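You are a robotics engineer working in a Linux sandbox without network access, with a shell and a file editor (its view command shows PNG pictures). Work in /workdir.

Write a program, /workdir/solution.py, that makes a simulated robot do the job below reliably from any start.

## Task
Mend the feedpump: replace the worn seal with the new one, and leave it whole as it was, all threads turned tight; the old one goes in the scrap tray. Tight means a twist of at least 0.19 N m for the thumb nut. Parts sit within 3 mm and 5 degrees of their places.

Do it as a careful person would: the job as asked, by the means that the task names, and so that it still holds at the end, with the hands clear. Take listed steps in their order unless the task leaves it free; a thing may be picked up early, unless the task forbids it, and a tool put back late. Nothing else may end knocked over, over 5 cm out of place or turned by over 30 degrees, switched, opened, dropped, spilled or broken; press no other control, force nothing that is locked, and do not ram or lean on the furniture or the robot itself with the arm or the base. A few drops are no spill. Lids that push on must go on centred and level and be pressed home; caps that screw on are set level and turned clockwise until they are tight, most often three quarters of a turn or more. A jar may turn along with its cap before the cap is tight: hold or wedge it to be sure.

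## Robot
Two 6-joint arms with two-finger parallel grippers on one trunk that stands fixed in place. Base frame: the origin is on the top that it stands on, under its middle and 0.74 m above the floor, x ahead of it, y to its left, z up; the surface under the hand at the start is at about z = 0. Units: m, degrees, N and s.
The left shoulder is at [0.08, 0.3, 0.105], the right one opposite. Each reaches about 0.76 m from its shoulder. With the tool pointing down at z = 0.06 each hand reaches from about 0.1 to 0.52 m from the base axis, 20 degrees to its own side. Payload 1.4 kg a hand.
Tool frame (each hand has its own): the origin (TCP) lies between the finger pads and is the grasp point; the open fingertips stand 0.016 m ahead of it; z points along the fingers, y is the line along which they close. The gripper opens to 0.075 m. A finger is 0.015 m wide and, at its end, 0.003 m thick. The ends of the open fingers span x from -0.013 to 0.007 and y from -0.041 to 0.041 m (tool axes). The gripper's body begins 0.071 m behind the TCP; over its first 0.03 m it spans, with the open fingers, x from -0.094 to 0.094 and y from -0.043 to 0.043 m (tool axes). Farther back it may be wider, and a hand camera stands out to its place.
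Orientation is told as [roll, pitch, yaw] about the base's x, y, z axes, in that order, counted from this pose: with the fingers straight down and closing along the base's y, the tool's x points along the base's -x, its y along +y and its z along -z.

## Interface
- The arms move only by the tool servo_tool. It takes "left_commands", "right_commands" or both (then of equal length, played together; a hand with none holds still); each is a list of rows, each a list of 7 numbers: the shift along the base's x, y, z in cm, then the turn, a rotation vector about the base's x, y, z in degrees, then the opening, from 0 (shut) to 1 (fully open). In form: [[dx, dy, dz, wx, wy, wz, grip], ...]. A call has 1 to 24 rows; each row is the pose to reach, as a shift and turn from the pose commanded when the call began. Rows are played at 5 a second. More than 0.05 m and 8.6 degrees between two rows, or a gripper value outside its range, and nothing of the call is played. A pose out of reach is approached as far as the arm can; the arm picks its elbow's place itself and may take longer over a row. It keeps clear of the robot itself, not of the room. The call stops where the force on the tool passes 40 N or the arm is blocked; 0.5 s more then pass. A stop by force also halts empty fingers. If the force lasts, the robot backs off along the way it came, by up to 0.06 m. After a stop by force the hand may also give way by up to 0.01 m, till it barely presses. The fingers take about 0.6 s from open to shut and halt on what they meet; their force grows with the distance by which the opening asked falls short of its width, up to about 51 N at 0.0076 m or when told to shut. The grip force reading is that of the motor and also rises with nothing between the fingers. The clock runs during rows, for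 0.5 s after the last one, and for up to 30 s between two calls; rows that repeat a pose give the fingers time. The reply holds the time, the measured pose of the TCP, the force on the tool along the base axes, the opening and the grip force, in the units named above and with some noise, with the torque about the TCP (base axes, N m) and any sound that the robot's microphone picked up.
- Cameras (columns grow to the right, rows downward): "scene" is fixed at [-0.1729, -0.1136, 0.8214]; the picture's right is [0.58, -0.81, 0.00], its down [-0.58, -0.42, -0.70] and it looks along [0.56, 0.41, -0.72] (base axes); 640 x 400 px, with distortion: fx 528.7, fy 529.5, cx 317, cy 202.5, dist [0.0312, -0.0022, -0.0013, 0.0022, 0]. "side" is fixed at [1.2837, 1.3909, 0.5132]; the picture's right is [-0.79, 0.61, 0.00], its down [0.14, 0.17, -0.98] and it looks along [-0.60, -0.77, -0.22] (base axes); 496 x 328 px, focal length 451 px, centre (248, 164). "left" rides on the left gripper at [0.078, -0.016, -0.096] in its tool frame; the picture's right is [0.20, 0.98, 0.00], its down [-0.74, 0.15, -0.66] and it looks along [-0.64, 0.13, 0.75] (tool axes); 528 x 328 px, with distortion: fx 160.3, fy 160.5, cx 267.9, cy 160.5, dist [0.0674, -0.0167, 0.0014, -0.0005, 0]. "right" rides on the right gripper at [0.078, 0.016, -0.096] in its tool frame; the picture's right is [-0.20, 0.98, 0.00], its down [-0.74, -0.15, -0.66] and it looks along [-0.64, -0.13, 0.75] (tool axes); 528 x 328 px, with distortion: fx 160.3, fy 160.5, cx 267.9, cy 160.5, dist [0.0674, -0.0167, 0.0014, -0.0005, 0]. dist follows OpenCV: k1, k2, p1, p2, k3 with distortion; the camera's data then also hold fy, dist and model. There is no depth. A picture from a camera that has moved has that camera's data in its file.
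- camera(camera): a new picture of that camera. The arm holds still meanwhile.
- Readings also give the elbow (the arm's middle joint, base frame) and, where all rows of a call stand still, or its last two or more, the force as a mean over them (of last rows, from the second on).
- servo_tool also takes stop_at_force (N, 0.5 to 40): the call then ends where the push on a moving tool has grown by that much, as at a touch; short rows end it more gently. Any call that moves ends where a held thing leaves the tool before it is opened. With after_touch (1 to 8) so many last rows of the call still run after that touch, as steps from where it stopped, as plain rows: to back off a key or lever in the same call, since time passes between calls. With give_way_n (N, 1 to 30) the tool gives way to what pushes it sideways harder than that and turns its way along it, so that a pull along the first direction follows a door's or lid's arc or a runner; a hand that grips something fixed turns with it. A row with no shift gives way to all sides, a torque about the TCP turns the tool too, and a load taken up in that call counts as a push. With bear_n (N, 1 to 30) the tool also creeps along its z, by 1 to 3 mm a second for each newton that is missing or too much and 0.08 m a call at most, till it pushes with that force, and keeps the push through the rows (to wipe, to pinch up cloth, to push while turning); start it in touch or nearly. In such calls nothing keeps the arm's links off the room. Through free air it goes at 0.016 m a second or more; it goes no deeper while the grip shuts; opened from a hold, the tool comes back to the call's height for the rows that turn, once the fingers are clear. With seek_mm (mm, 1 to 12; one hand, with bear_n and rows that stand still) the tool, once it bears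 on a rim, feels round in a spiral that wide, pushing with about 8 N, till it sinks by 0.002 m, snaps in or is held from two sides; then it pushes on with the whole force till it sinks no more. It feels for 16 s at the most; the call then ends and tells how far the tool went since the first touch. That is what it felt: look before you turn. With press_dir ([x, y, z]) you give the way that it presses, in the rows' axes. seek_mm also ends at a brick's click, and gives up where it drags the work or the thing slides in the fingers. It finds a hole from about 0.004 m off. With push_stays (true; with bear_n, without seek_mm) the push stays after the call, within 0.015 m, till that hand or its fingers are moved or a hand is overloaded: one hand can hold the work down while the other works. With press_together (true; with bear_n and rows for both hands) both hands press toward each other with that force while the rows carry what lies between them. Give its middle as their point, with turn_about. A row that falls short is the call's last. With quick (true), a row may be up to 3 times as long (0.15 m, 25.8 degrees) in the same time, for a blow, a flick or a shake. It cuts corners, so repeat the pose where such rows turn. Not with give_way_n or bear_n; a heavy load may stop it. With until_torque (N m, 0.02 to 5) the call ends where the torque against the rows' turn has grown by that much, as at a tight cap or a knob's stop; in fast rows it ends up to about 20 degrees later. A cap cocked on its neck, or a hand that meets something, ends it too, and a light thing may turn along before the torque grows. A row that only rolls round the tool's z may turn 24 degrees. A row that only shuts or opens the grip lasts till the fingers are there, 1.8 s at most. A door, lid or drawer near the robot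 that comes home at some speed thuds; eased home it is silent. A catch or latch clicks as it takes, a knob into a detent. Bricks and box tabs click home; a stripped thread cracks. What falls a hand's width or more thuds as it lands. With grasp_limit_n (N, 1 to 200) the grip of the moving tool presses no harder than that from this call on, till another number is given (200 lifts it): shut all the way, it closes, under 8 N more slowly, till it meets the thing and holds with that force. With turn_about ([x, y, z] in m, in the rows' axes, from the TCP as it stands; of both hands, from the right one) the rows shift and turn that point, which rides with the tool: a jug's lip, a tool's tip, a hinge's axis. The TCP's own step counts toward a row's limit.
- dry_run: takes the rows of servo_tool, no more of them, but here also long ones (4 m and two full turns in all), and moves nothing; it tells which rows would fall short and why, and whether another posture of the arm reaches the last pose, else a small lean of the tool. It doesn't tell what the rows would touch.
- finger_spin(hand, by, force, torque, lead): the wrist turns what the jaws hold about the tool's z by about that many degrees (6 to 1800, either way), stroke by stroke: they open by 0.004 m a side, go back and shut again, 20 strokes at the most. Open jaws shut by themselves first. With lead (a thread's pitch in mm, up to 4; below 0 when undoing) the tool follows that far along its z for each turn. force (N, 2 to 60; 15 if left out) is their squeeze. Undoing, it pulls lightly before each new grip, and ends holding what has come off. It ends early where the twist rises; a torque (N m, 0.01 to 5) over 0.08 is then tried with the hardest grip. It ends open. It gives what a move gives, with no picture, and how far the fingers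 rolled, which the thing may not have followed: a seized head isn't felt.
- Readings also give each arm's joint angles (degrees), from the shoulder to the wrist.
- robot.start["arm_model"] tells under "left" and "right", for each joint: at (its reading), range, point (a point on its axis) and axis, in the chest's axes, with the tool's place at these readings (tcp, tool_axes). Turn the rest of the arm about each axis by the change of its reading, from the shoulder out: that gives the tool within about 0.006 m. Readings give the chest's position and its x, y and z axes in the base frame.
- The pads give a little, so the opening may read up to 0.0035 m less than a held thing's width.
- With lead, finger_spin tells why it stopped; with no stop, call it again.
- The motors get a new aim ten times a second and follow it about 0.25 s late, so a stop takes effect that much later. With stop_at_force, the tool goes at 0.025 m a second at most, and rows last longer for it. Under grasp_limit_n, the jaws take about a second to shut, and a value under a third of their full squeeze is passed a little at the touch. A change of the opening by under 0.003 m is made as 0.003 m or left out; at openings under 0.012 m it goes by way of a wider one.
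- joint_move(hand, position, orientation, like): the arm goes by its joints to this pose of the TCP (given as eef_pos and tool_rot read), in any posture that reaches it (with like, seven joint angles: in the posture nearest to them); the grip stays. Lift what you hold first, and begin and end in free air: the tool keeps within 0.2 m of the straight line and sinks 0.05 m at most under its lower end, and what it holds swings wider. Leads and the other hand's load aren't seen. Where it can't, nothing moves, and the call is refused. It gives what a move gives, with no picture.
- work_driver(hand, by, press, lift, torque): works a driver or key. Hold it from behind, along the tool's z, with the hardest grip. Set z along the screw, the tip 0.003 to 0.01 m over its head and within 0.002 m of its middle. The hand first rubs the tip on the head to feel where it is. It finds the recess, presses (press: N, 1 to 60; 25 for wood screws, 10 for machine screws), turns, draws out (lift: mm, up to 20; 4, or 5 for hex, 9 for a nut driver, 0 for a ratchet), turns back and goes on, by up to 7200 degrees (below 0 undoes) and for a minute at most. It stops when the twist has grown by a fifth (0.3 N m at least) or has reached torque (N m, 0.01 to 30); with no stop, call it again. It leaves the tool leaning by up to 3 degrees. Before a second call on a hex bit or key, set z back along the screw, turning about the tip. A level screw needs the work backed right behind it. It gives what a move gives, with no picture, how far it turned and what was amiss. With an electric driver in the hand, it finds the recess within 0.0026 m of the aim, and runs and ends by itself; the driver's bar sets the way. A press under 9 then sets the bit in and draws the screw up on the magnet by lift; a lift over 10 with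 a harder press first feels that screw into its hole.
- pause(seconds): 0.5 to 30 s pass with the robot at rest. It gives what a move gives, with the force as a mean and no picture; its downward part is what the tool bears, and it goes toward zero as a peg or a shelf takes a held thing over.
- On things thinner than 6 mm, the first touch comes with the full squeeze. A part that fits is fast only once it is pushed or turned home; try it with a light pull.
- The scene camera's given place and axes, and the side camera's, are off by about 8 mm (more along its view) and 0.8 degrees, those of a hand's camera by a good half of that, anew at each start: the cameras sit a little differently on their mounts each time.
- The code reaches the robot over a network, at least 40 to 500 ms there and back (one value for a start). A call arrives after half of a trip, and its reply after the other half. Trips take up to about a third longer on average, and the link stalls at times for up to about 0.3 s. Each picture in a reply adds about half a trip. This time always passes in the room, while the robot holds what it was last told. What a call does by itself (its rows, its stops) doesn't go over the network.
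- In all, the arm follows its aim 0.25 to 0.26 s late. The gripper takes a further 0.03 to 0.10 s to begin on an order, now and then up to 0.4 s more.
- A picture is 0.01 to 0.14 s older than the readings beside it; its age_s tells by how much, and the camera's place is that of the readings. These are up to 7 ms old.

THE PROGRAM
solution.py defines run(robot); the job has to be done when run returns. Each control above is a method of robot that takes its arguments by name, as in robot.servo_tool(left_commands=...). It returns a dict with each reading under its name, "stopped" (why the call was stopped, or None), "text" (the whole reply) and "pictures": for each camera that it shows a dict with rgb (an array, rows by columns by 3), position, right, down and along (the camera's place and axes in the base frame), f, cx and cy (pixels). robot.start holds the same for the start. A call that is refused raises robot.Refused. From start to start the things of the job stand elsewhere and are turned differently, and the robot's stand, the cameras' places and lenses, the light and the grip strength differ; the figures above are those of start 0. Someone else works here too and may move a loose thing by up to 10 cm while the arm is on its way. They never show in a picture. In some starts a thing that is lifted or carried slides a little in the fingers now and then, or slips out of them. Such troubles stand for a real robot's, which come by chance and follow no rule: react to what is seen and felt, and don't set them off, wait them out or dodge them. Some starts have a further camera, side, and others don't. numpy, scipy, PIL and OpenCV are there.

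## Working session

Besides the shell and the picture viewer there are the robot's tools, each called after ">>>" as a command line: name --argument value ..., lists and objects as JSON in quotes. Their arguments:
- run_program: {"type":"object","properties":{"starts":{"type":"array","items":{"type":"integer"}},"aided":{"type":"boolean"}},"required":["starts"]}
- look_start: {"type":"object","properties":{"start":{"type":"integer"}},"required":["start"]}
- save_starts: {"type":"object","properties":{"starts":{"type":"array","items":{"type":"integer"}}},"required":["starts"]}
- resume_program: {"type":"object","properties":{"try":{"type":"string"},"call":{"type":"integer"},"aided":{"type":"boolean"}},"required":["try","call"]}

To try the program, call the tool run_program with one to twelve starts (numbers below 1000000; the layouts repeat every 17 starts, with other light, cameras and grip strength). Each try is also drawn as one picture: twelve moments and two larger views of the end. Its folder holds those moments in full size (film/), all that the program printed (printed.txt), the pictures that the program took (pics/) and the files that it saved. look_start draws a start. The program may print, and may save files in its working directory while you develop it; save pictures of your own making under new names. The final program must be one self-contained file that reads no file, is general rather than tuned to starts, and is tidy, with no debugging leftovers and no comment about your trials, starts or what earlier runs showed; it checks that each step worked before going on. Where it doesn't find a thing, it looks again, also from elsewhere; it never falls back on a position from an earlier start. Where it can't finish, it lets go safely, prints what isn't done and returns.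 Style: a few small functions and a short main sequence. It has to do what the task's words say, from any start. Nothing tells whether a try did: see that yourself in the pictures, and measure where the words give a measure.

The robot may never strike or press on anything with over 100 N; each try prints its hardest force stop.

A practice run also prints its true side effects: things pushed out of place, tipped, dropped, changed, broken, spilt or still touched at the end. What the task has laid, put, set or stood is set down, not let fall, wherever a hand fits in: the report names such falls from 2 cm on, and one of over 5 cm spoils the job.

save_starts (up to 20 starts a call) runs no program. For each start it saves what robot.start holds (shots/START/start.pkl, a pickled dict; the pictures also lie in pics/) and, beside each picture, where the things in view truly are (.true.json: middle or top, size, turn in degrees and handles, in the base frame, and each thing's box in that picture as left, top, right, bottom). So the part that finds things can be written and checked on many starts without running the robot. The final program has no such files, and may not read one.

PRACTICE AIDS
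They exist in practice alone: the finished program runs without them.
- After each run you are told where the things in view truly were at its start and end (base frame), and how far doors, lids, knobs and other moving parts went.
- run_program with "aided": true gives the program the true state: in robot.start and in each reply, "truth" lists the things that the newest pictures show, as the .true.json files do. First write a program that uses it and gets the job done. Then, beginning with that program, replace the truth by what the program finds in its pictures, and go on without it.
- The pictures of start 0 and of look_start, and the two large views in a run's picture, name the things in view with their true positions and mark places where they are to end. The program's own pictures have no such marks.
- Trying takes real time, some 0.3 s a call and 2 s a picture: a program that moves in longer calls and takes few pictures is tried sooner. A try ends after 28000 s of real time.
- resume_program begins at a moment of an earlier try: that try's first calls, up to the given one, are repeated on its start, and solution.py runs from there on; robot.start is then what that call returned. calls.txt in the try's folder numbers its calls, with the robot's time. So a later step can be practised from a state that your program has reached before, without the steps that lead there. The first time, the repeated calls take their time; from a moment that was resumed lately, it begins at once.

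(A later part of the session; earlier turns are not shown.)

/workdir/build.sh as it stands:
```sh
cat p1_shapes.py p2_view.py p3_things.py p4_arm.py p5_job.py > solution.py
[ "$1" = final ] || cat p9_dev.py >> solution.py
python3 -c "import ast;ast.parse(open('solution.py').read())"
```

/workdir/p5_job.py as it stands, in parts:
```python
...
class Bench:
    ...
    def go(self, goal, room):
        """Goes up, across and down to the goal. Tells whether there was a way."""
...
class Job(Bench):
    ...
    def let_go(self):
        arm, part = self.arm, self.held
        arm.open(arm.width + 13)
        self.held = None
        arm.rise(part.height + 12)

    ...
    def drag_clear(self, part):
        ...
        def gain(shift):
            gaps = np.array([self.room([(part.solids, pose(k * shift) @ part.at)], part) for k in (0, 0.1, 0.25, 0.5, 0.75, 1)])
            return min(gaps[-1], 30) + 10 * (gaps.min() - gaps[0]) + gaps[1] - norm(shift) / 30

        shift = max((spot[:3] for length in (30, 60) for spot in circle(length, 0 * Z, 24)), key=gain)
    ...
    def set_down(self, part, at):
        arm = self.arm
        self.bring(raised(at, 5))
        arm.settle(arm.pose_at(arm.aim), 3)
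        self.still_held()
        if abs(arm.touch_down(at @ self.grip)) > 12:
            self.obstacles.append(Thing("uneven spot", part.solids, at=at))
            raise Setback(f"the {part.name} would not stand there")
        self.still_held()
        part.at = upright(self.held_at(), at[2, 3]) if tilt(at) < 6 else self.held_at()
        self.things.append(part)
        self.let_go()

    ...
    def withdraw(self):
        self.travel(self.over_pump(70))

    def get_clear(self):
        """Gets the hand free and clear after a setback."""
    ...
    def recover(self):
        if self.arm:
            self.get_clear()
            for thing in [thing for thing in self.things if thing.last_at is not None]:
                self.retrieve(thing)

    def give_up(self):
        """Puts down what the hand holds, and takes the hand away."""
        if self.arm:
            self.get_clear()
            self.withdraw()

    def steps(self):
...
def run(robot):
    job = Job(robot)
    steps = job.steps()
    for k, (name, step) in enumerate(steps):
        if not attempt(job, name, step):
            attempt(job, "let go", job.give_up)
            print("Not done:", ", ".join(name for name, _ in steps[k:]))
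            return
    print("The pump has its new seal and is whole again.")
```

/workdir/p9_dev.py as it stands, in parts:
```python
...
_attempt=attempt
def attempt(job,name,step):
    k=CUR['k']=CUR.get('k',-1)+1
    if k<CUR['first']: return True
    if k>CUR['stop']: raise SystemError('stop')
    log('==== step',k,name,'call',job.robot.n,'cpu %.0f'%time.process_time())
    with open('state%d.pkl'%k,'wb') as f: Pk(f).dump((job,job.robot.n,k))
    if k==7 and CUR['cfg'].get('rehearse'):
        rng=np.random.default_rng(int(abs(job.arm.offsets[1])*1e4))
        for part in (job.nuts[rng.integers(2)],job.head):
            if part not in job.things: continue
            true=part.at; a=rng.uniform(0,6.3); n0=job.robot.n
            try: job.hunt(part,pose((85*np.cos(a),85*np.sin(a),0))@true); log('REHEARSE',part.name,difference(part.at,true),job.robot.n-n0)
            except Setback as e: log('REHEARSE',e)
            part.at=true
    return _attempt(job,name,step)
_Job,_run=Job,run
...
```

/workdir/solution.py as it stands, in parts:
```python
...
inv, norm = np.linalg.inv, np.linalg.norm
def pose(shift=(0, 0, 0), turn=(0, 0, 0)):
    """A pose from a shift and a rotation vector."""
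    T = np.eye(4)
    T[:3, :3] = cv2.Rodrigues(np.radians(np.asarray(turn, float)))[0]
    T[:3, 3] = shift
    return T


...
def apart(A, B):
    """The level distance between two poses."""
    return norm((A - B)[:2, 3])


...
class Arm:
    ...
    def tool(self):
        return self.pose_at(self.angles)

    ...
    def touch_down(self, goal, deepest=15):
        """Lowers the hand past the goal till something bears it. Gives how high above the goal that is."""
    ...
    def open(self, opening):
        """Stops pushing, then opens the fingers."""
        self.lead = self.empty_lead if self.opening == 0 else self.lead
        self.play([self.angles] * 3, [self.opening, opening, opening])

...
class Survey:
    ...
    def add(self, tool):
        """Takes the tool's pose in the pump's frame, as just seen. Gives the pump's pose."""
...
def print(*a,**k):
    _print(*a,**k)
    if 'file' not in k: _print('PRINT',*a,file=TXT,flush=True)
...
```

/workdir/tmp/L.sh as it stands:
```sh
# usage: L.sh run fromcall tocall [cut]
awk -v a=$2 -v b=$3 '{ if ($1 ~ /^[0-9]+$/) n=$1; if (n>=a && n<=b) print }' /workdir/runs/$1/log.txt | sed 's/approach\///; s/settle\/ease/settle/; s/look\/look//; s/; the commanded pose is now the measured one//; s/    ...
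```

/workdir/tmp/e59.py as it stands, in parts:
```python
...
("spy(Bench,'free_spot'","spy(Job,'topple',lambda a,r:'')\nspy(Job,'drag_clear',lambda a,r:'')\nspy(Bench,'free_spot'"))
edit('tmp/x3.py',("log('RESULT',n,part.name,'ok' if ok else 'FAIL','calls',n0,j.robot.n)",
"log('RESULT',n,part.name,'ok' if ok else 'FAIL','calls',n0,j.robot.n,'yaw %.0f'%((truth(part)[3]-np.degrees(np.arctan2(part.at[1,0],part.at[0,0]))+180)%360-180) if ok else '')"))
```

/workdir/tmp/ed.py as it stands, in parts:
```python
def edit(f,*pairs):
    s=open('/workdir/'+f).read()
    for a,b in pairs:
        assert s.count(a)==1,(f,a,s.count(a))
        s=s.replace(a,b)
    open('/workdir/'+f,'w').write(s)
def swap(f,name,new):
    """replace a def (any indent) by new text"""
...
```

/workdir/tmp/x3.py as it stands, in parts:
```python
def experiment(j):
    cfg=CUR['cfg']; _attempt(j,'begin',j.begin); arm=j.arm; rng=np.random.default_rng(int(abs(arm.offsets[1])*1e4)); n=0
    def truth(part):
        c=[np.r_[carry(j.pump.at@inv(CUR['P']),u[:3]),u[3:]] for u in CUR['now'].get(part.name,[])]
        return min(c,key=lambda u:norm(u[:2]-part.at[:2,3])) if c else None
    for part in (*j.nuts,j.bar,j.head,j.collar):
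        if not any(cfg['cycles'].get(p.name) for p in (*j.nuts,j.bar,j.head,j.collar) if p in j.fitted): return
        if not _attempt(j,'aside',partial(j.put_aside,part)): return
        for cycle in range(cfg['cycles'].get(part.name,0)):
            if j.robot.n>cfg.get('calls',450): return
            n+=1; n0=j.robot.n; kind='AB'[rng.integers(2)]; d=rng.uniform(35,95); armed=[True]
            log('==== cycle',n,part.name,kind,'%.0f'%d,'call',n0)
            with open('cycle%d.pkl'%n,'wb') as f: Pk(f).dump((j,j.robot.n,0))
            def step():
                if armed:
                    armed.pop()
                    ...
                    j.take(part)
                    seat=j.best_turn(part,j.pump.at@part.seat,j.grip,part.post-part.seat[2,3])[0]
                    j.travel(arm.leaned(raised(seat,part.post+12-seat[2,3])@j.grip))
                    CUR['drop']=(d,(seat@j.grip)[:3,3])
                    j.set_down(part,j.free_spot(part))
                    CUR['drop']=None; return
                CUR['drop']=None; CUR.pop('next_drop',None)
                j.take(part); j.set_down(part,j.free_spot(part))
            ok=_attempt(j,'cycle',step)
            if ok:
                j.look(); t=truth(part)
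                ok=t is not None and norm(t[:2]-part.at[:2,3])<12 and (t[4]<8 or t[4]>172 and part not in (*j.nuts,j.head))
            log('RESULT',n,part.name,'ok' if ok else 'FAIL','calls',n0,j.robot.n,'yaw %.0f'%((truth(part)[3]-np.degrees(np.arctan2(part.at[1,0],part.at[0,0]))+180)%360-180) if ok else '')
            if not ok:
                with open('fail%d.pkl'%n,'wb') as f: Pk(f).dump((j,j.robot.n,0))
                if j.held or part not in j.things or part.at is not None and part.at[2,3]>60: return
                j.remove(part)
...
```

```bash
cd /workdir/tmp && sh L.sh 035_start39 276 405 150 "settle lead|fit_pump|rank|lookouts|travel/go"
```

```text
PRINT cycle: the held thing left the tool (injected)
278 t1226 recover/get_clear/lift/move [ 31.4 4. 179.8][ -2.1 -20.5 -179. ] F [-4 2 -8] w40.0 g57 
 . free_spot [-140. -120. 0.][0. 0. 0.]
281 PIC recover/get_clear/set_down/bring/ | TRUTH pump head [-119.5 -120.9 39. 1. 90. ]
 . bring [0.44, 0.5, 0.3, 0.33, 0.2] [-29.9 -4.4 24. ]
282 t1238 recover/get_clear/set_down/settle [-127.7 -120.4 76.4][ -0. -26.3 -179.7] F [-1 1 7] w39.8 g57 
283 t1241 recover/get_clear/set_down/settle [-126.6 -119.4 75.3][ -0.1 -26. -179.4] F [-2 2 17] w39.8 g57 
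PRINT cycle: something is in the hand's way
284 t1244 recover/get_clear/lift/move [-122.4 -121.7 136.3][ 1. -24.2 -179.7] F [ 0 0 -6] w39.8 g57 
285 t1247 recover/get_clear/lift/settle [-122.5 -123.4 141.2][ 1.4 -24.4 179.9] F [ 1 0 -4] w39.8 g57 
286 t1250 recover/get_clear/lift/settle [-125.7 -120. 146.8][ 0.1 -25.6 -179.6] F [ 1 1 -4] w39.8 g57 
 . free_spot [-140. -120. 0.][0. 0. 0.]
288 PIC recover/get_clear/set_down/bring/ | TRUTH pump head [-103.2 -124.5 40. -129. 92. ]
 . bring [0.42, 0.41, 0.41, 0.41, 0.35] [-29.9 -4.4 24. ]
289 t1257 recover/get_clear/set_down/settle [-115.2 -124.7 76.3][ -2.6 -30.4 -178.6] F [-4 0 13] w39.8 g57 
290 t1260 recover/get_clear/set_down/settle [-144.9 -123.1 65.6][ -2.4 -35.5 -177.2] F [ 0 5 11] w39.8 g57 
PRINT cycle: something is in the hand's way
291 t1262 recover/get_clear/lift/move [-138.1 -127.7 76.1][ -0.7 -33.8 -178.2] F [-1 -1 -5] w39.8 g57 
292 t1265 recover/get_clear/lift/settle [-137.8 -129.3 76.5][ -0.2 -33.5 -178.4] F [ 2 -1 -2] w39.8 g57 
293 t1268 recover/get_clear/lift/settle [-142.4 -125.3 84.1][ -1.9 -35.1 -177.6] F [ 1 -1 -4] w39.8 g58 
294 t1271 recover/get_clear/lift/settle [-144.8 -122.5 86. ][ -2.2 -35.6 -177.2] F [ 0 0 -4] w39.8 g57 
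 . free_spot [-140. -120. 0.][0. 0. 0.]
296 PIC recover/get_clear/set_down/bring/ | TRUTH pump head [-100.4 -121.6 45. -176. 120. ]
 . bring [0.5, 0.44, 0.41, 0.32, 0.3] [-26.2 -4.2 28.5]
297 t1277 recover/get_clear/set_down/settle [-123.1 -121.3 66.7][ -3. -30.7 -178. ] F [0 1 3] w39.8 g57 
298 t1280 recover/get_clear/set_down/settle [-124.2 -121.1 64.8][ -3.2 -31. -177.9] F [ 2 2 10] w39.8 g56 
PRINT cycle: something is in the hand's way
299 t1282 recover/get_clear/lift/move [-117.4 -128.2 72.9][ -0.9 -29.1 -178.7] F [ 1 0 -6] w39.8 g57 
300 t1285 recover/get_clear/lift/settle [-118.1 -128.5 77.2][ -1. -29.4 -178.8] F [ 1 -1 -5] w39.8 g57 
301 t1288 recover/get_clear/lift/settle [-122.6 -121.9 83.4][ -2.7 -30.6 -178.1] F [ 0 0 -5] w39.8 g57 
 . free_spot [-140. -120. 0.][0. 0. 0.]
303 PIC recover/get_clear/set_down/bring/ | TRUTH pump head [ -89.1 -121.6 45. -177. 122. ]
 . bring [0.4, 0.47, 0.52, 0.52, 0.52] [-16.1 -2.5 38.4]
304 t1293 recover/get_clear/set_down/settle [-114.3 -122.3 64.6][ -2.9 -36.8 -177.8] F [0 0 4] w39.8 g57 
305 t1296 recover/get_clear/set_down/settle [-118.2 -121.1 60.4][ -3.2 -37.4 -177.4] F [1 2 6] w39.8 g57 
306 t1299 recover/get_clear/set_down/settle [-100.4 -116.3 45.7][ -4.9 -32. -177. ] F [1 2 3] w39.8 g57 
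307 t1302 recover/get_clear/set_down/settle [ -95.2 -122.3 43.1][ -2.6 -30.9 -178.4] F [ 1 -1 2] w39.8 g57 
308 t1307 recover/get_clear/set_down/touch_down/ease [ -99. -127.1 15.8][ 0.4 -34. -178.8] F [0 0 2] w39.8 g57 
309 t1310 recover/get_clear/set_down/touch_down/ease [ -99.1 -127. 15.6][ 0.5 -34.2 -178.9] F [-1 -2 9] w39.8 g57 
 . touch_down -6.7
310 t1312 recover/get_clear/set_down/let_go/open [ -99.9 -127.4 17.7][ 0.3 -34.7 -178.7] F [2 0 0] w52.8 g0 
311 t1314 recover/get_clear/set_down/let_go/rise/move [-101.1 -129.2 68.6][ 0.5 -35.1 -178.9] F [ 2 0 -1] w52.8 g0 
312 t1315 recover/get_clear/open [-102.3 -130.2 69.7][ 0.5 -35.4 -178.8] F [1 0 0] w68.8 g0 
313 t1318 recover/get_clear/back_off/ease [-104. -131.5 98.4][ 0.6 -36.3 -179. ] F [-1 0 0] w68.8 g0 
 . hunt pump head [ -71.3 -125.8 42.4][-179.8 -0. -178.9]
 . righting [ -61.4 -125.7 35.7][ 0. -38. -178.9] comf -0.3 rest tilt 82
328 t1447 recover/retrieve/put_right/settle [ -61.5 -126.4 95.2][ 0. -37.9 -178.6] F [ 1 -1 1] w51.8 g0 
329 PIC recover/retrieve/put_right/look_at/ 
 . check pump head True [0.63, 0.62, 0.63, 0.21, 0.63, 0.21] [ -66.8 -126.3 39.6][-179.8 -0. -178.2]
330 t1454 recover/retrieve/put_right/touch_down/ease [ -57.8 -125.4 33.1][ 0.2 -38.5 -178.4] F [-2 -1 5] w51.8 g0 
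331 t1455 recover/retrieve/put_right/touch_down/ease [ -57.9 -125.4 33.1][ 0.2 -38.5 -178.4] F [-3 0 5] w51.8 g1 
 . touch_down 0.2
332 t1456 recover/retrieve/put_right/hold/hold/shut [ -58.4 -124.9 32.9][ 0. -38.5 -178.4] F [-2 -2 3] w39.8 g57 
 . hold pump head part in tool [-10.7 -0. -0. ]
333 t1457 recover/retrieve/put_right/lift/move [ -48.4 -133.1 38.6][ 3. -35.6 179.3] F [-1 1 -8] w39.8 g57 
334 t1460 recover/retrieve/put_right/lift/settle [ -48.2 -130.2 42.8][ 2.1 -35.5 179.7] F [ 0 0 -5] w39.8 g57 
335 t1463 recover/retrieve/put_right/lift/settle [ -56.9 -127.5 51.4][ 0.7 -38.3 -178.9] F [ 1 -1 -5] w39.8 g56 
336 t1466 recover/retrieve/put_right/lift/settle [ -58. -124.6 52.4][ 0. -38.2 -178.5] F [ 0 0 -5] w39.8 g57 
 . free_spot [-120. -140. 38.7][ 0. 82. 90.]
340 PIC recover/retrieve/put_right/set_down/bring/ | TRUTH pump head [-136.5 -132.2 62. 154. 89. ]; thumb nut [ -33.2 -167.6 7. -90. 0. ] [-143.5 -38.
 . bring [0.57, 0.57, 0.46, 0.44, 0.25] [-10.7 -0. -0. ]
341 t1489 recover/retrieve/put_right/set_down/settle [-125.2 -142.2 69.4][ -4.9 53. -96.1] F [ 0 2 -5] w39.8 g57 
342 t1492 recover/retrieve/put_right/set_down/settle [-120. -134.7 87.6][ -0.9 59.6 -90.8] F [ 0 0 -5] w39.8 g57 
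343 t1497 recover/retrieve/put_right/set_down/touch_down/ease [-123.6 -135.6 60.6][ -1.4 61.7 -90. ] F [-5 0 6] w39.8 g57 
 . touch_down 12.6
PRINT cycle: the pump head would not stand there
344 t1498 recover/get_clear/lift/move [-122.8 -135.1 77.6][ 0.4 61.9 -88.1] F [ 1 -3 -6] w39.8 g57 
 . free_spot [-220. -40. 38.7][ 0. 82. 90.]
348 PIC recover/get_clear/set_down/bring/ | TRUTH pump head [-222.7 -23.3 83. 60. 83. ]
 . bring [0.62, 0.62, 0.55, 0.45, 0.56] [-10.7 -0. -0. ]
349 t1518 recover/get_clear/set_down/settle [-211.8 -35.8 82.1][ 6.8 58.6 -84.2] F [-2 -1 -5] w39.8 g57 
350 t1520 recover/get_clear/set_down/settle [-222.2 -33.6 85.5][ 0.4 59.4 -89.3] F [ 1 2 -5] w39.8 g57 
351 t1525 recover/get_clear/set_down/touch_down/ease [-221.4 -34.4 56.1][ -3.3 60.4 -93.2] F [-2 -1 0] w39.8 g58 
 . touch_down 8.1
352 t1527 recover/get_clear/set_down/let_go/open [-221. -34. 55.4][ -3.1 59.8 -93.2] F [0 0 0] w52.8 g0 
353 t1529 recover/get_clear/set_down/let_go/rise/move [-220.3 -33.8 99.3][ -1.5 59.7 -92.1] F [ 0 -1 -3] w52.8 g0 
354 t1530 recover/get_clear/open [-219.8 -33.8 99.8][ -1.3 59.7 -92.1] F [-1 -1 1] w68.8 g0 
355 t1534 recover/get_clear/back_off/ease [-220.4 -33.6 123.9][ -0.9 59.7 -91.9] F [0 0 0] w68.8 g0 
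 . hunt pump head [-224.2 -53. 39.3][ 9.7 89.7 129.5]
 . righting [-231.8 -40.7 71.8][ 0. -20. 114.5] comf -0.1 rest tilt 50
371 t1647 recover/retrieve/put_right/settle [-231.2 -40.4 130. ][ -0.2 -19.7 114.4] F [-1 0 -1] w55.8 g0 
372 PIC recover/retrieve/put_right/look_at/ 
 . check pump head False [0.14, 0.12, 0.14, 0.14, 0.1, 0.11] [-224.2 -53. 39.3][ 9.7 89.7 129.5]
 . hunt pump head [-217.9 -108.5 40.1][ 97.2 89.6 159.4]
 . righting [-202.7 -82.9 71.3][ 0. -38. -125.6] comf -0.4 rest tilt 10
387 t1753 recover/retrieve/put_right/settle [-202.6 -82.4 131.8][ 0. -38. -125.8] F [ 2 -1 0] w55.8 g0 
388 PIC recover/retrieve/put_right/look_at/ 
 . check pump head True [0.58, 0.58, 0.57, 0.58, 0.59, 0.58] [-216.5 -108.8 41.3][ 97.2 89.6 158.8]
389 t1760 recover/retrieve/put_right/touch_down/ease [-200.2 -84.2 68.3][ -0.3 -38. -125.9] F [-1 0 -1] w55.8 g0 
390 t1760 recover/retrieve/put_right/touch_down/ease [-200.2 -84.2 68.3][ -0.3 -38. -125.9] F [-1 0 0] w55.8 g0 
 . touch_down -4.2
391 t1762 recover/retrieve/put_right/hold/hold/shut [-200.4 -83.9 68.9][ -0.4 -38. -125.9] F [0 0 0] w39.9 g57 
 . hold pump head part in tool [-6.4 0. 40.1]
392 t1764 recover/retrieve/put_right/lift/move [-196.6 -83.7 79.5][ 1.1 -37.1 -126.8] F [-2 2 -6] w39.9 g57 
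393 t1767 recover/retrieve/put_right/lift/settle [-194.9 -82.3 79.4][ 1.4 -36.3 -126.8] F [ 0 0 -4] w39.9 g56 
394 t1770 recover/retrieve/put_right/lift/settle [-200.1 -83. 85. ][ 0.2 -37.9 -126.4] F [ 2 0 -5] w39.9 g57 
395 t1772 recover/retrieve/put_right/lift/settle [-200.5 -85.3 91. ][ -0.5 -38.1 -125.8] F [ 2 -2 -4] w39.9 g57 
 . free_spot [ 240. -140. 6.8][ -0. 10.1 -60. ]
402 PIC recover/retrieve/put_right/set_down/bring/ | TRUTH pump head [ 229.1 -130.1 46. -63. 18. ]
 . bring [0.54, 0.54, 0.54, 0.54, 0.35] [-6.4 0. 40.1]
403 t1809 recover/retrieve/put_right/set_down/settle [ 221.1 -107.3 67. ][ -0.8 35.7 117.5] F [ 0 -1 -5] w39.9 g57 
404 t1812 recover/retrieve/put_right/set_down/settle [ 229.4 -120. 78.6][ -0.2 41.4 120. ] F [ 0 -1 -5] w39.9 g57 
405 t1816 recover/retrieve/put_right/set_down/touch_down/ease [ 230.4 -119.7 56.8][ 1.3 42.5 121.5] F [ 1 -2 9] w39.9 g57 
 . touch_down 15.9
PRINT cycle: the pump head would not stand there
RESULT 2 pump head FAIL calls 260 405 
END call 405 t 1816.5 cpu 851
```

```bash
cd /workdir && for d in runs/0{19,2,3}*_start*; do f=$(ls $d/printed.txt 2>/dev/null); [ -n "$f" ] && grep -H -E "left the tool|slipped" $f | grep -v injected | head -2 | cut -c1-170; done
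```

```text
runs/019_start5/printed.txt:fit the pump head: stopped in row 4 (left hand): the held thing left the tool; the commanded pose is now the measured one
runs/020_start40/printed.txt:fit a thumb nut: stopped in row 1 (left hand): the held thing left the tool; the commanded pose is now the measured one
runs/022_start40/printed.txt:take off the thumb nut: stopped in row 21 (left hand): the held thing left the tool; the commanded pose is now the measured one
runs/022_start40/printed.txt:fit the pump head: stopped in row 5 (left hand): the held thing left the tool; the commanded pose is now the measured one
runs/022_start5/printed.txt:take off the clamp bar: the clamp bar slipped from the fingers
runs/022_start5/printed.txt:take off the clamp bar: stopped in row 1 (left hand): the held thing left the tool; the commanded pose is now the measured one
runs/022_start51/printed.txt:take off the pump head: stopped in row 6 (left hand): the held thing left the tool; the commanded pose is now the measured one
runs/022_start62/printed.txt:take off the pump head: stopped in row 10 (left hand): the held thing left the tool; the commanded pose is now the measured one
runs/025_start0/printed.txt:fit the pump head: stopped in row 18 (left hand): the held thing left the tool; the commanded pose is now the measured one
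runs/025_start14/printed.txt:fit the seal collar: stopped in row 4 (left hand): the held thing left the tool; the commanded pose is now the measured one
runs/025_start2/printed.txt:take off the clamp bar: stopped in row 5 (left hand): the held thing left the tool; the commanded pose is now the measured one
runs/025_start7/printed.txt:take off the thumb nut: stopped in row 12 (left hand): the held thing left the tool; the commanded pose is now the measured one
runs/026_start104/printed.txt:take off the pump head: the pump head slipped from the fingers
runs/026_start104/printed.txt:take off the pump head: stopped in row 1 (left hand): the held thing left the tool; the commanded pose is now the measured one
runs/026_start108/printed.txt:screw it down: stopped in row 7 (left hand): the held thing left the tool; the commanded pose is now the measured one
runs/026_start108/printed.txt:screw it down: stopped in row 7 (left hand): the held thing left the tool; the commanded pose is now the measured one
runs/027_start142/printed.txt:take off the thumb nut: stopped in row 11 (left hand): the held thing left the tool; the commanded pose is now the measured one
runs/027_start142/printed.txt:fit a thumb nut: stopped in row 6 (left hand): the held thing left the tool; the commanded pose is now the measured one
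runs/029_start19/printed.txt:aside: stopped in row 2 (left hand): the held thing left the tool; the commanded pose is now the measured one
runs/029_start19/printed.txt:aside: stopped in row 8 (left hand): the held thing left the tool; the commanded pose is now the measured one
runs/029_start21/printed.txt:cycle: stopped in row 9 (left hand): the held thing left the tool; the commanded pose is now the measured one
runs/029_start31/printed.txt:cycle: the thumb nut slipped from the fingers
runs/030_start38/printed.txt:aside: stopped in row 2 (left hand): the held thing left the tool; the commanded pose is now the measured one
runs/030_start41/printed.txt:cycle: stopped in row 20 (left hand): the held thing left the tool; the commanded pose is now the measured one
runs/031_start205/printed.txt:take off the pump head: stopped in row 21 (left hand): the held thing left the tool; the commanded pose is now the measured one
runs/031_start205/printed.txt:fit the clamp bar: stopped in row 3 (left hand): the held thing left the tool; the commanded pose is now the measured one
runs/031_start207/printed.txt:take off the pump head: stopped in row 10 (left hand): the held thing left the tool; the commanded pose is now the measured one
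runs/031_start207/printed.txt:screw on a thumb nut: stopped in row 3 (left hand): the held thing left the tool; the commanded pose is now the measured one
runs/033_start223/printed.txt:take off the pump head: stopped in row 14 (left hand): the held thing left the tool; the commanded pose is now the measured one
runs/034_start230/printed.txt:screw on a thumb nut: stopped in row 5 (left hand): the held thing left the tool; the commanded pose is now the measured one
runs/035_start43/printed.txt:aside: stopped in row 10 (left hand): the held thing left the tool; the commanded pose is now the measured one
```

```bash
cd /workdir/tmp && grep -E "PRINT|RESULT|cycle|hunt|righting|END" ../runs/035_start43/log.txt | cut -c1-200 | head -40
```

```text
     . hunt scrap tray [200.5   2.    0. ][   0.     0.  -179.9]
     . hunt new seal [-149.    84.5    0. ][  0.    0.  143.9]
==== cycle 1 clamp bar B 85 call 134
PRINT cycle: the held thing left the tool (injected)
151 t461 recover/retrieve/hunt/lookouts/travel/go/move [ 78.7 -82.9 216.8][ -18.6  -17.5 -174.3] F [ 1  1 -2] w38.1 g0  
152 t464 recover/retrieve/hunt/lookouts/travel/go [ 71.6 -84.5 198.9][  0.3  -9.5 101.7] F [-1  1 -2] w38.1 g0  
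153 PIC recover/retrieve/hunt/lookouts/look/look | TRUTH clamp bar [ 60.1 -68.6   9.   -2.  160. ]
154 t486 recover/retrieve/hunt/lookouts/travel/go [ 72.4 -88.4 219.7][ -20.7   -0.6 -169.2] F [ 1 -1  2] w38.1 g0  
155 PIC recover/retrieve/hunt/lookouts/look/look 
156 t512 recover/retrieve/hunt/lookouts/travel/go [  72.7 -118.7  206.3][  9.5 -16.8  70.8] F [-1 -1 -2] w38.1 g0  
157 t515 recover/retrieve/hunt/lookouts/travel/go [ 74.  -86.5 220.2][20.8 -0.7 12.2] F [ 1  1 -1] w38.1 g0  
158 PIC recover/retrieve/hunt/lookouts/look/look 
159 t542 recover/retrieve/hunt/lookouts/travel/go [  1.1 -36.2 220.5][  0.3 -12.3 116. ] F [ 0  1 -1] w38.1 g0  
160 PIC recover/retrieve/hunt/lookouts/look/look 
161 t566 recover/retrieve/hunt/lookouts/travel/go [  0.4 -36.3 219.6][ -11.7   -0.6 -153.8] F [-1 -1 -2] w38.1 g0  
162 PIC recover/retrieve/hunt/lookouts/look/look 
163 t592 recover/retrieve/hunt/lookouts/travel/go [ 15.9 -69.8 214.9][  1.9 -11.8 104.5] F [ 0  1 -2] w38.1 g0  
164 t596 recover/retrieve/hunt/lookouts/travel/go [  1.9 -35.7 227.4][12.2 -0.6 27.2] F [ 0  0 -1] w38.1 g0  
165 t597 recover/retrieve/hunt/lookouts/travel/go/move [  2.1 -37.9 220.7][11.4 -0.4 27.2] F [-1  0  0] w38.1 g0  
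166 PIC recover/retrieve/hunt/lookouts/look/look 
     . hunt clamp bar [ -1.3 -37.8 101.5][ -11.7   -0.4 -179.6]
     . righting [ -1.3 -38.7 119.3][-0.   0.   0.4] comf -0.5 rest tilt 0
170 t636 recover/retrieve/put_right/look_at/hunt/lookouts/travel/go/move [ -0.4 -40.  214. ][10.4  4.8  1.1] F [ 0  0 -1] w38.1 g0  
171 t640 recover/retrieve/put_right/look_at/hunt/lookouts/travel/go [  0.3 -42.7 219.9][  0.1 -12.3 117.1] F [0 0 0] w38.1 g0  
172 PIC recover/retrieve/put_right/look_at/hunt/lookouts/look/look 
173 t664 recover/retrieve/put_right/look_at/hunt/lookouts/travel/go [  0.5 -41.5 220.2][ -12.2   -0.6 -152.9] F [ 2 -1  2] w38.1 g0  
174 PIC recover/retrieve/put_right/look_at/hunt/lookouts/look/look 
175 t691 recover/retrieve/put_right/look_at/hunt/lookouts/travel/go [ 14.4 -75.4 215.9][  2.2 -12.2 105.1] F [ 1  1 -1] w38.1 g0  
176 t695 recover/retrieve/put_right/look_at/hunt/lookouts/travel/go [  0.3 -40.8 228.5][12.9 -0.8 28.7] F [ 0  1 -2] w38.1 g0  
177 t696 recover/retrieve/put_right/look_at/hunt/lookouts/travel/go/move [  0.3 -41.2 224.3][12.4 -0.6 28.3] F [ 1 -1  2] w38.1 g0  
178 PIC recover/retrieve/put_right/look_at/hunt/lookouts/look/look 
179 t722 recover/retrieve/put_right/look_at/hunt/lookouts/travel/go [-25.4   6.4 221.6][  0.3 -12.5 117.1] F [-4 -1 -2] w38.1 g0  
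180 PIC recover/retrieve/put_right/look_at/hunt/lookouts/look/look 
181 t744 recover/retrieve/put_right/look_at/hunt/lookouts/travel/go [-28.2  11.4 221.2][  -9.8   -0.4 -152.8] F [ 2 -1  3] w38.1 g0  
182 PIC recover/retrieve/put_right/look_at/hunt/lookouts/look/look 
183 t766 recover/retrieve/put_right/look_at/hunt/lookouts/travel/go/move [-27.1   9.  227. ][ -10.7   -0.3 -152.6] F [ 3 -1  1] w38.1 g0  
184 t771 recover/retrieve/put_right/look_at/hunt/lookouts/travel/go [-26.5   7.9 223.5][ 9.6 -0.9 28.7] F [0 1 0] w38.1 g0  
185 PIC recover/retrieve/put_right/look_at/hunt/lookouts/look/look 
186 t806 recover/retrieve/put_right/look_at/hunt/lookouts/travel/go [   2.1 -123.8  216.4][ -0.  -16.  130.8] F [ 0 -1  2] w38.1 g0  
187 t807 recover/retrieve/put_right/look_at/hunt/lookouts/travel/go/move [  -3.2 -117.8  182.6][ -0.2  -2.7 130.9] F [0 0 2] w38.1 g0  
```

```bash
cd /workdir/tmp && cat ed.py && cat > e60.py <<'EOF'
from ed import *
edit('p5_job.py',
("""        if abs(arm.touch_down(at @ self.grip)) > 12:
""","""        if not -12 < arm.touch_down(at @ self.grip) < max(12, part.height):
"""),
("""            return min(gaps[-1], 30) + 10 * (gaps.min() - gaps[0]) + gaps[1] - norm(shift) / 30
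""","""            reach = apart(pose(shift) @ part.at, pose(self.arm.chain.shoulder))
            return min(gaps[-1], 30) + 10 * (gaps.min() - gaps[0]) + gaps[1] + min(reach, 220) / 2 - norm(shift) / 30
"""),
("""    def give_up(self):
        \"\"\"Puts down what the hand holds, and takes the hand away.\"\"\"
        if self.arm:
            self.get_clear()
            self.withdraw()
""","""    def unload(self):
        \"\"\"Lowers the held part right where it is till something bears it, and lets go.\"\"\"
        self.arm.touch_down(self.arm.tool, deepest=round(self.arm.tool[2, 3]))
        self.let_go()

    def give_up(self):
        \"\"\"Puts down what the hand holds, and takes the hand away.\"\"\"
        if self.arm:
            try:
                self.get_clear()
            finally:
                if self.held:
                    self.unload()
            self.withdraw()
"""))
EOF
python3 e60.py; cd ..; sh build.sh final; python3 - <<'EOF'
import ast,re,collections
src=open('/workdir/solution.py').read(); t=ast.parse(src)
defs=set()
for n in ast.walk(t):
    if isinstance(n,(ast.FunctionDef,ast.ClassDef)): defs.add(n.name)
    if isinstance(n,ast.Assign):
        for x in n.targets:
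            for y in ast.walk(x):
                if isinstance(y,ast.Name): defs.add(y.id)
                if isinstance(y,ast.Attribute): defs.add(y.attr)
    if isinstance(n,(ast.Import,ast.ImportFrom)):
        for a in n.names: defs.add(a.asname or a.name)
uses=collections.Counter()
for n in ast.walk(t):
    if isinstance(n,ast.Name) and isinstance(n.ctx,ast.Load): uses[n.id]+=1
    if isinstance(n,ast.Attribute) and isinstance(n.ctx,ast.Load): uses[n.attr]+=1
print([d for d in defs if not uses[d]])
print(len(src.split('\n')), max(map(len,src.split('\n'))), sum(len(l)>140 for l in src.split('\n')))
EOF
```

```text
def edit(f,*pairs):
    s=open('/workdir/'+f).read()
    for a,b in pairs:
        assert s.count(a)==1,(f,a,s.count(a))
        s=s.replace(a,b)
    open('/workdir/'+f,'w').write(s)
def swap(f,name,new):
    """replace a def (any indent) by new text"""
    import re
    L=open('/workdir/'+f).read().split('\n'); idx=[i for i,l in enumerate(L) if re.match(r'\s*def %s\('%name,l)]
    assert len(idx)==1,(name,idx); i=idx[0]; ind=len(L[i])-len(L[i].lstrip()); k=i+1
    while k<len(L) and (not L[k].strip() or len(L[k])-len(L[k].lstrip())>ind): k+=1
    while not L[k-1].strip(): k-=1
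    L[i:k]=new.strip('\n').split('\n') if new else []
    open('/workdir/'+f,'w').write('\n'.join(L))
['run', '_']
1530 164 9
```

```bash
cd /workdir/tmp && cat > e61.py <<'EOF'
from ed import *
swap('p5_job.py','give_up','')
swap('p5_job.py','attempt','''
def attempt(job, name, step, recover=lambda: None):
    """Tries a step till it works, a few times at most."""
    for tries in range(6):
        try:
            if tries:
                recover()
            step()
            return True
        except (Setback, job.robot.Refused) as why:
            print(f"{name}: {why}")
    return False


def give_up(job):
    """Puts down what the hand holds, in the open if it can, and takes the hand away."""
    if job.arm:
        if not attempt(job, "get clear", job.get_clear) and job.held:
            attempt(job, "let go", job.unload)
        attempt(job, "take the hand away", job.withdraw)
''')
edit('p5_job.py',
("""        if not attempt(job, name, step):
            attempt(job, "let go", job.give_up)
""","""        if not attempt(job, name, step, job.recover):
            give_up(job)
"""),
("""        self.let_go()


    def steps""","""        self.let_go()

    def steps"""))
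edit('p9_dev.py',
("def attempt(job,name,step):","def attempt(job,name,step,*more):"),
("    return _attempt(job,name,step)","    return _attempt(job,name,step,*more)"),
("_attempt(j,'begin',j.begin)","_attempt(j,'begin',j.begin,j.recover)"),
("_attempt(j,'aside',partial(j.put_aside,part))","_attempt(j,'aside',partial(j.put_aside,part),j.recover)"),
("_attempt(j,'cycle',step)","_attempt(j,'cycle',step,j.recover)"))
EOF
python3 e61.py; cd ..; echo '{}' > dev.json; sh build.sh; tail -75 p5_job.py
```

```text
    def get_clear(self):
        """Gets the hand free and clear after a setback."""
        arm, part = self.arm, self.held
        if self.slipped():
            self.lose(part, self.held_at(), may_hang=True)
        elif part and self.at_seat(part, self.held_at()):
            self.leave_fitted()
        elif part:
            self.put_aside(part)
            self.lose(part, part.at, may_hang=False)
        arm.open(np.clip(1.3 * arm.width, 38, FULL_OPENING))
        arm.back_off()

    def retrieve(self, thing):
        """Finds a thing if it is missing, and puts it right if it does not stand on the bench."""
        if thing.at is None:
            self.hunt(thing, thing.last_at)
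        for _ in range(5):
            if not self.askew(thing, thing.at):
                return
            self.put_right(thing)
        raise Setback(f"the {thing.name} does not stand upright")

    def recover(self):
        if self.arm:
            self.get_clear()
            for thing in [thing for thing in self.things if thing.last_at is not None]:
                self.retrieve(thing)

    def unload(self):
        """Lowers the held part right where it is till something bears it, and lets go."""
        self.arm.touch_down(self.arm.tool, deepest=round(self.arm.tool[2, 3]))
        self.let_go()

    def steps(self):
        first, second = self.nuts
        return ([("find the things", self.begin)]
                + [(f"take off the {part.name}", partial(self.put_aside, part)) for part in (first, second, self.bar, self.head, self.collar)]
                + [("scrap the worn seal", partial(self.scrap, self.worn_seal))]
                + [(f"fit the {part.name}", partial(self.fit, part)) for part in (self.new_seal, self.collar, self.head, self.bar)]
                + [("screw on a thumb nut", partial(self.tighten, nut)) for nut in (second, first)]
                + [("tighten a thumb nut again", partial(self.tighten, nut)) for nut in (second, first)]
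                + [("take the hand away", self.withdraw)])


def attempt(job, name, step, recover=lambda: None):
    """Tries a step till it works, a few times at most."""
    for tries in range(6):
        try:
            if tries:
                recover()
            step()
            return True
        except (Setback, job.robot.Refused) as why:
            print(f"{name}: {why}")
    return False


def give_up(job):
    """Puts down what the hand holds, in the open if it can, and takes the hand away."""
    if job.arm:
        if not attempt(job, "get clear", job.get_clear) and job.held:
            attempt(job, "let go", job.unload)
        attempt(job, "take the hand away", job.withdraw)


def run(robot):
    job = Job(robot)
    steps = job.steps()
    for k, (name, step) in enumerate(steps):
        if not attempt(job, name, step, job.recover):
            give_up(job)
            print("Not done:", ", ".join(name for name, _ in steps[k:]))
            return
    print("The pump has its new seal and is whole again.")
Traceback (most recent call last):
  File "/workdir/tmp/e61.py", line 36, in <module>
    edit('p9_dev.py',
    ~~~~^^^^^^^^^^^^^
    ("def attempt(job,name,step):","def attempt(job,name,step,*more):"),
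    ^^^^^^^^^^^^^^^^^^^^^^^^^^^^^^^^^^^^^^^^^^^^^^^^^^^^^^^^^^^^^^^^^^^^
    ...<2 lines>...
    ("_attempt(j,'aside',partial(j.put_aside,part))","_attempt(j,'aside',partial(j.put_aside,part),j.recover)"),
    ^^^^^^^^^^^^^^^^^^^^^^^^^^^^^^^^^^^^^^^^^^^^^^^^^^^^^^^^^^^^^^^^^^^^^^^^^^^^^^^^^^^^^^^^^^^^^^^^^^^^^^^^^^^^
    ("_attempt(j,'cycle',step)","_attempt(j,'cycle',step,j.recover)"))
    ^^^^^^^^^^^^^^^^^^^^^^^^^^^^^^^^^^^^^^^^^^^^^^^^^^^^^^^^^^^^^^^^^^
  File "/workdir/tmp/ed.py", line 4, in edit
    assert s.count(a)==1,(f,a,s.count(a))
           ^^^^^^^^^^^^^
AssertionError: ('p9_dev.py', "_attempt(j,'begin',j.begin)", 0)
```

```bash
cd /workdir && python3 - <<'EOF'
s=open('p9_dev.py').read()
print([l for l in s.split('\n') if '_attempt' in l])
s=s.replace("def attempt(job,name,step):","def attempt(job,name,step,*more):").replace("    return _attempt(job,name,step)","    return _attempt(job,name,step,*more)")
open('p9_dev.py','w').write(s)
s=open('tmp/x3.py').read()
s=s.replace("_attempt(j,'begin',j.begin)","_attempt(j,'begin',j.begin,j.recover)").replace("_attempt(j,'aside',partial(j.put_aside,part))","_attempt(j,'aside',partial(j.put_aside,part),j.recover)").replace("_attempt(j,'cycle',step)","_attempt(j,'cycle',step,j.recover)")
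open('tmp/x3.py','w').write(s)
EOF
sh build.sh; cat dev.json; grep -n "_attempt" tmp/x3.py p9_dev.py | cut -c1-160
```

```text
['_attempt=attempt', '    return _attempt(job,name,step)']
{}
tmp/x3.py:2:    cfg=CUR['cfg']; _attempt(j,'begin',j.begin,j.recover); arm=j.arm; rng=np.random.default_rng(int(abs(arm.offsets[1])*1e4)); n=0
tmp/x3.py:8:        if not _attempt(j,'aside',partial(j.put_aside,part),j.recover): return
tmp/x3.py:26:            ok=_attempt(j,'cycle',step,j.recover)
p9_dev.py:106:_attempt=attempt
p9_dev.py:121:    return _attempt(job,name,step,*more)
```

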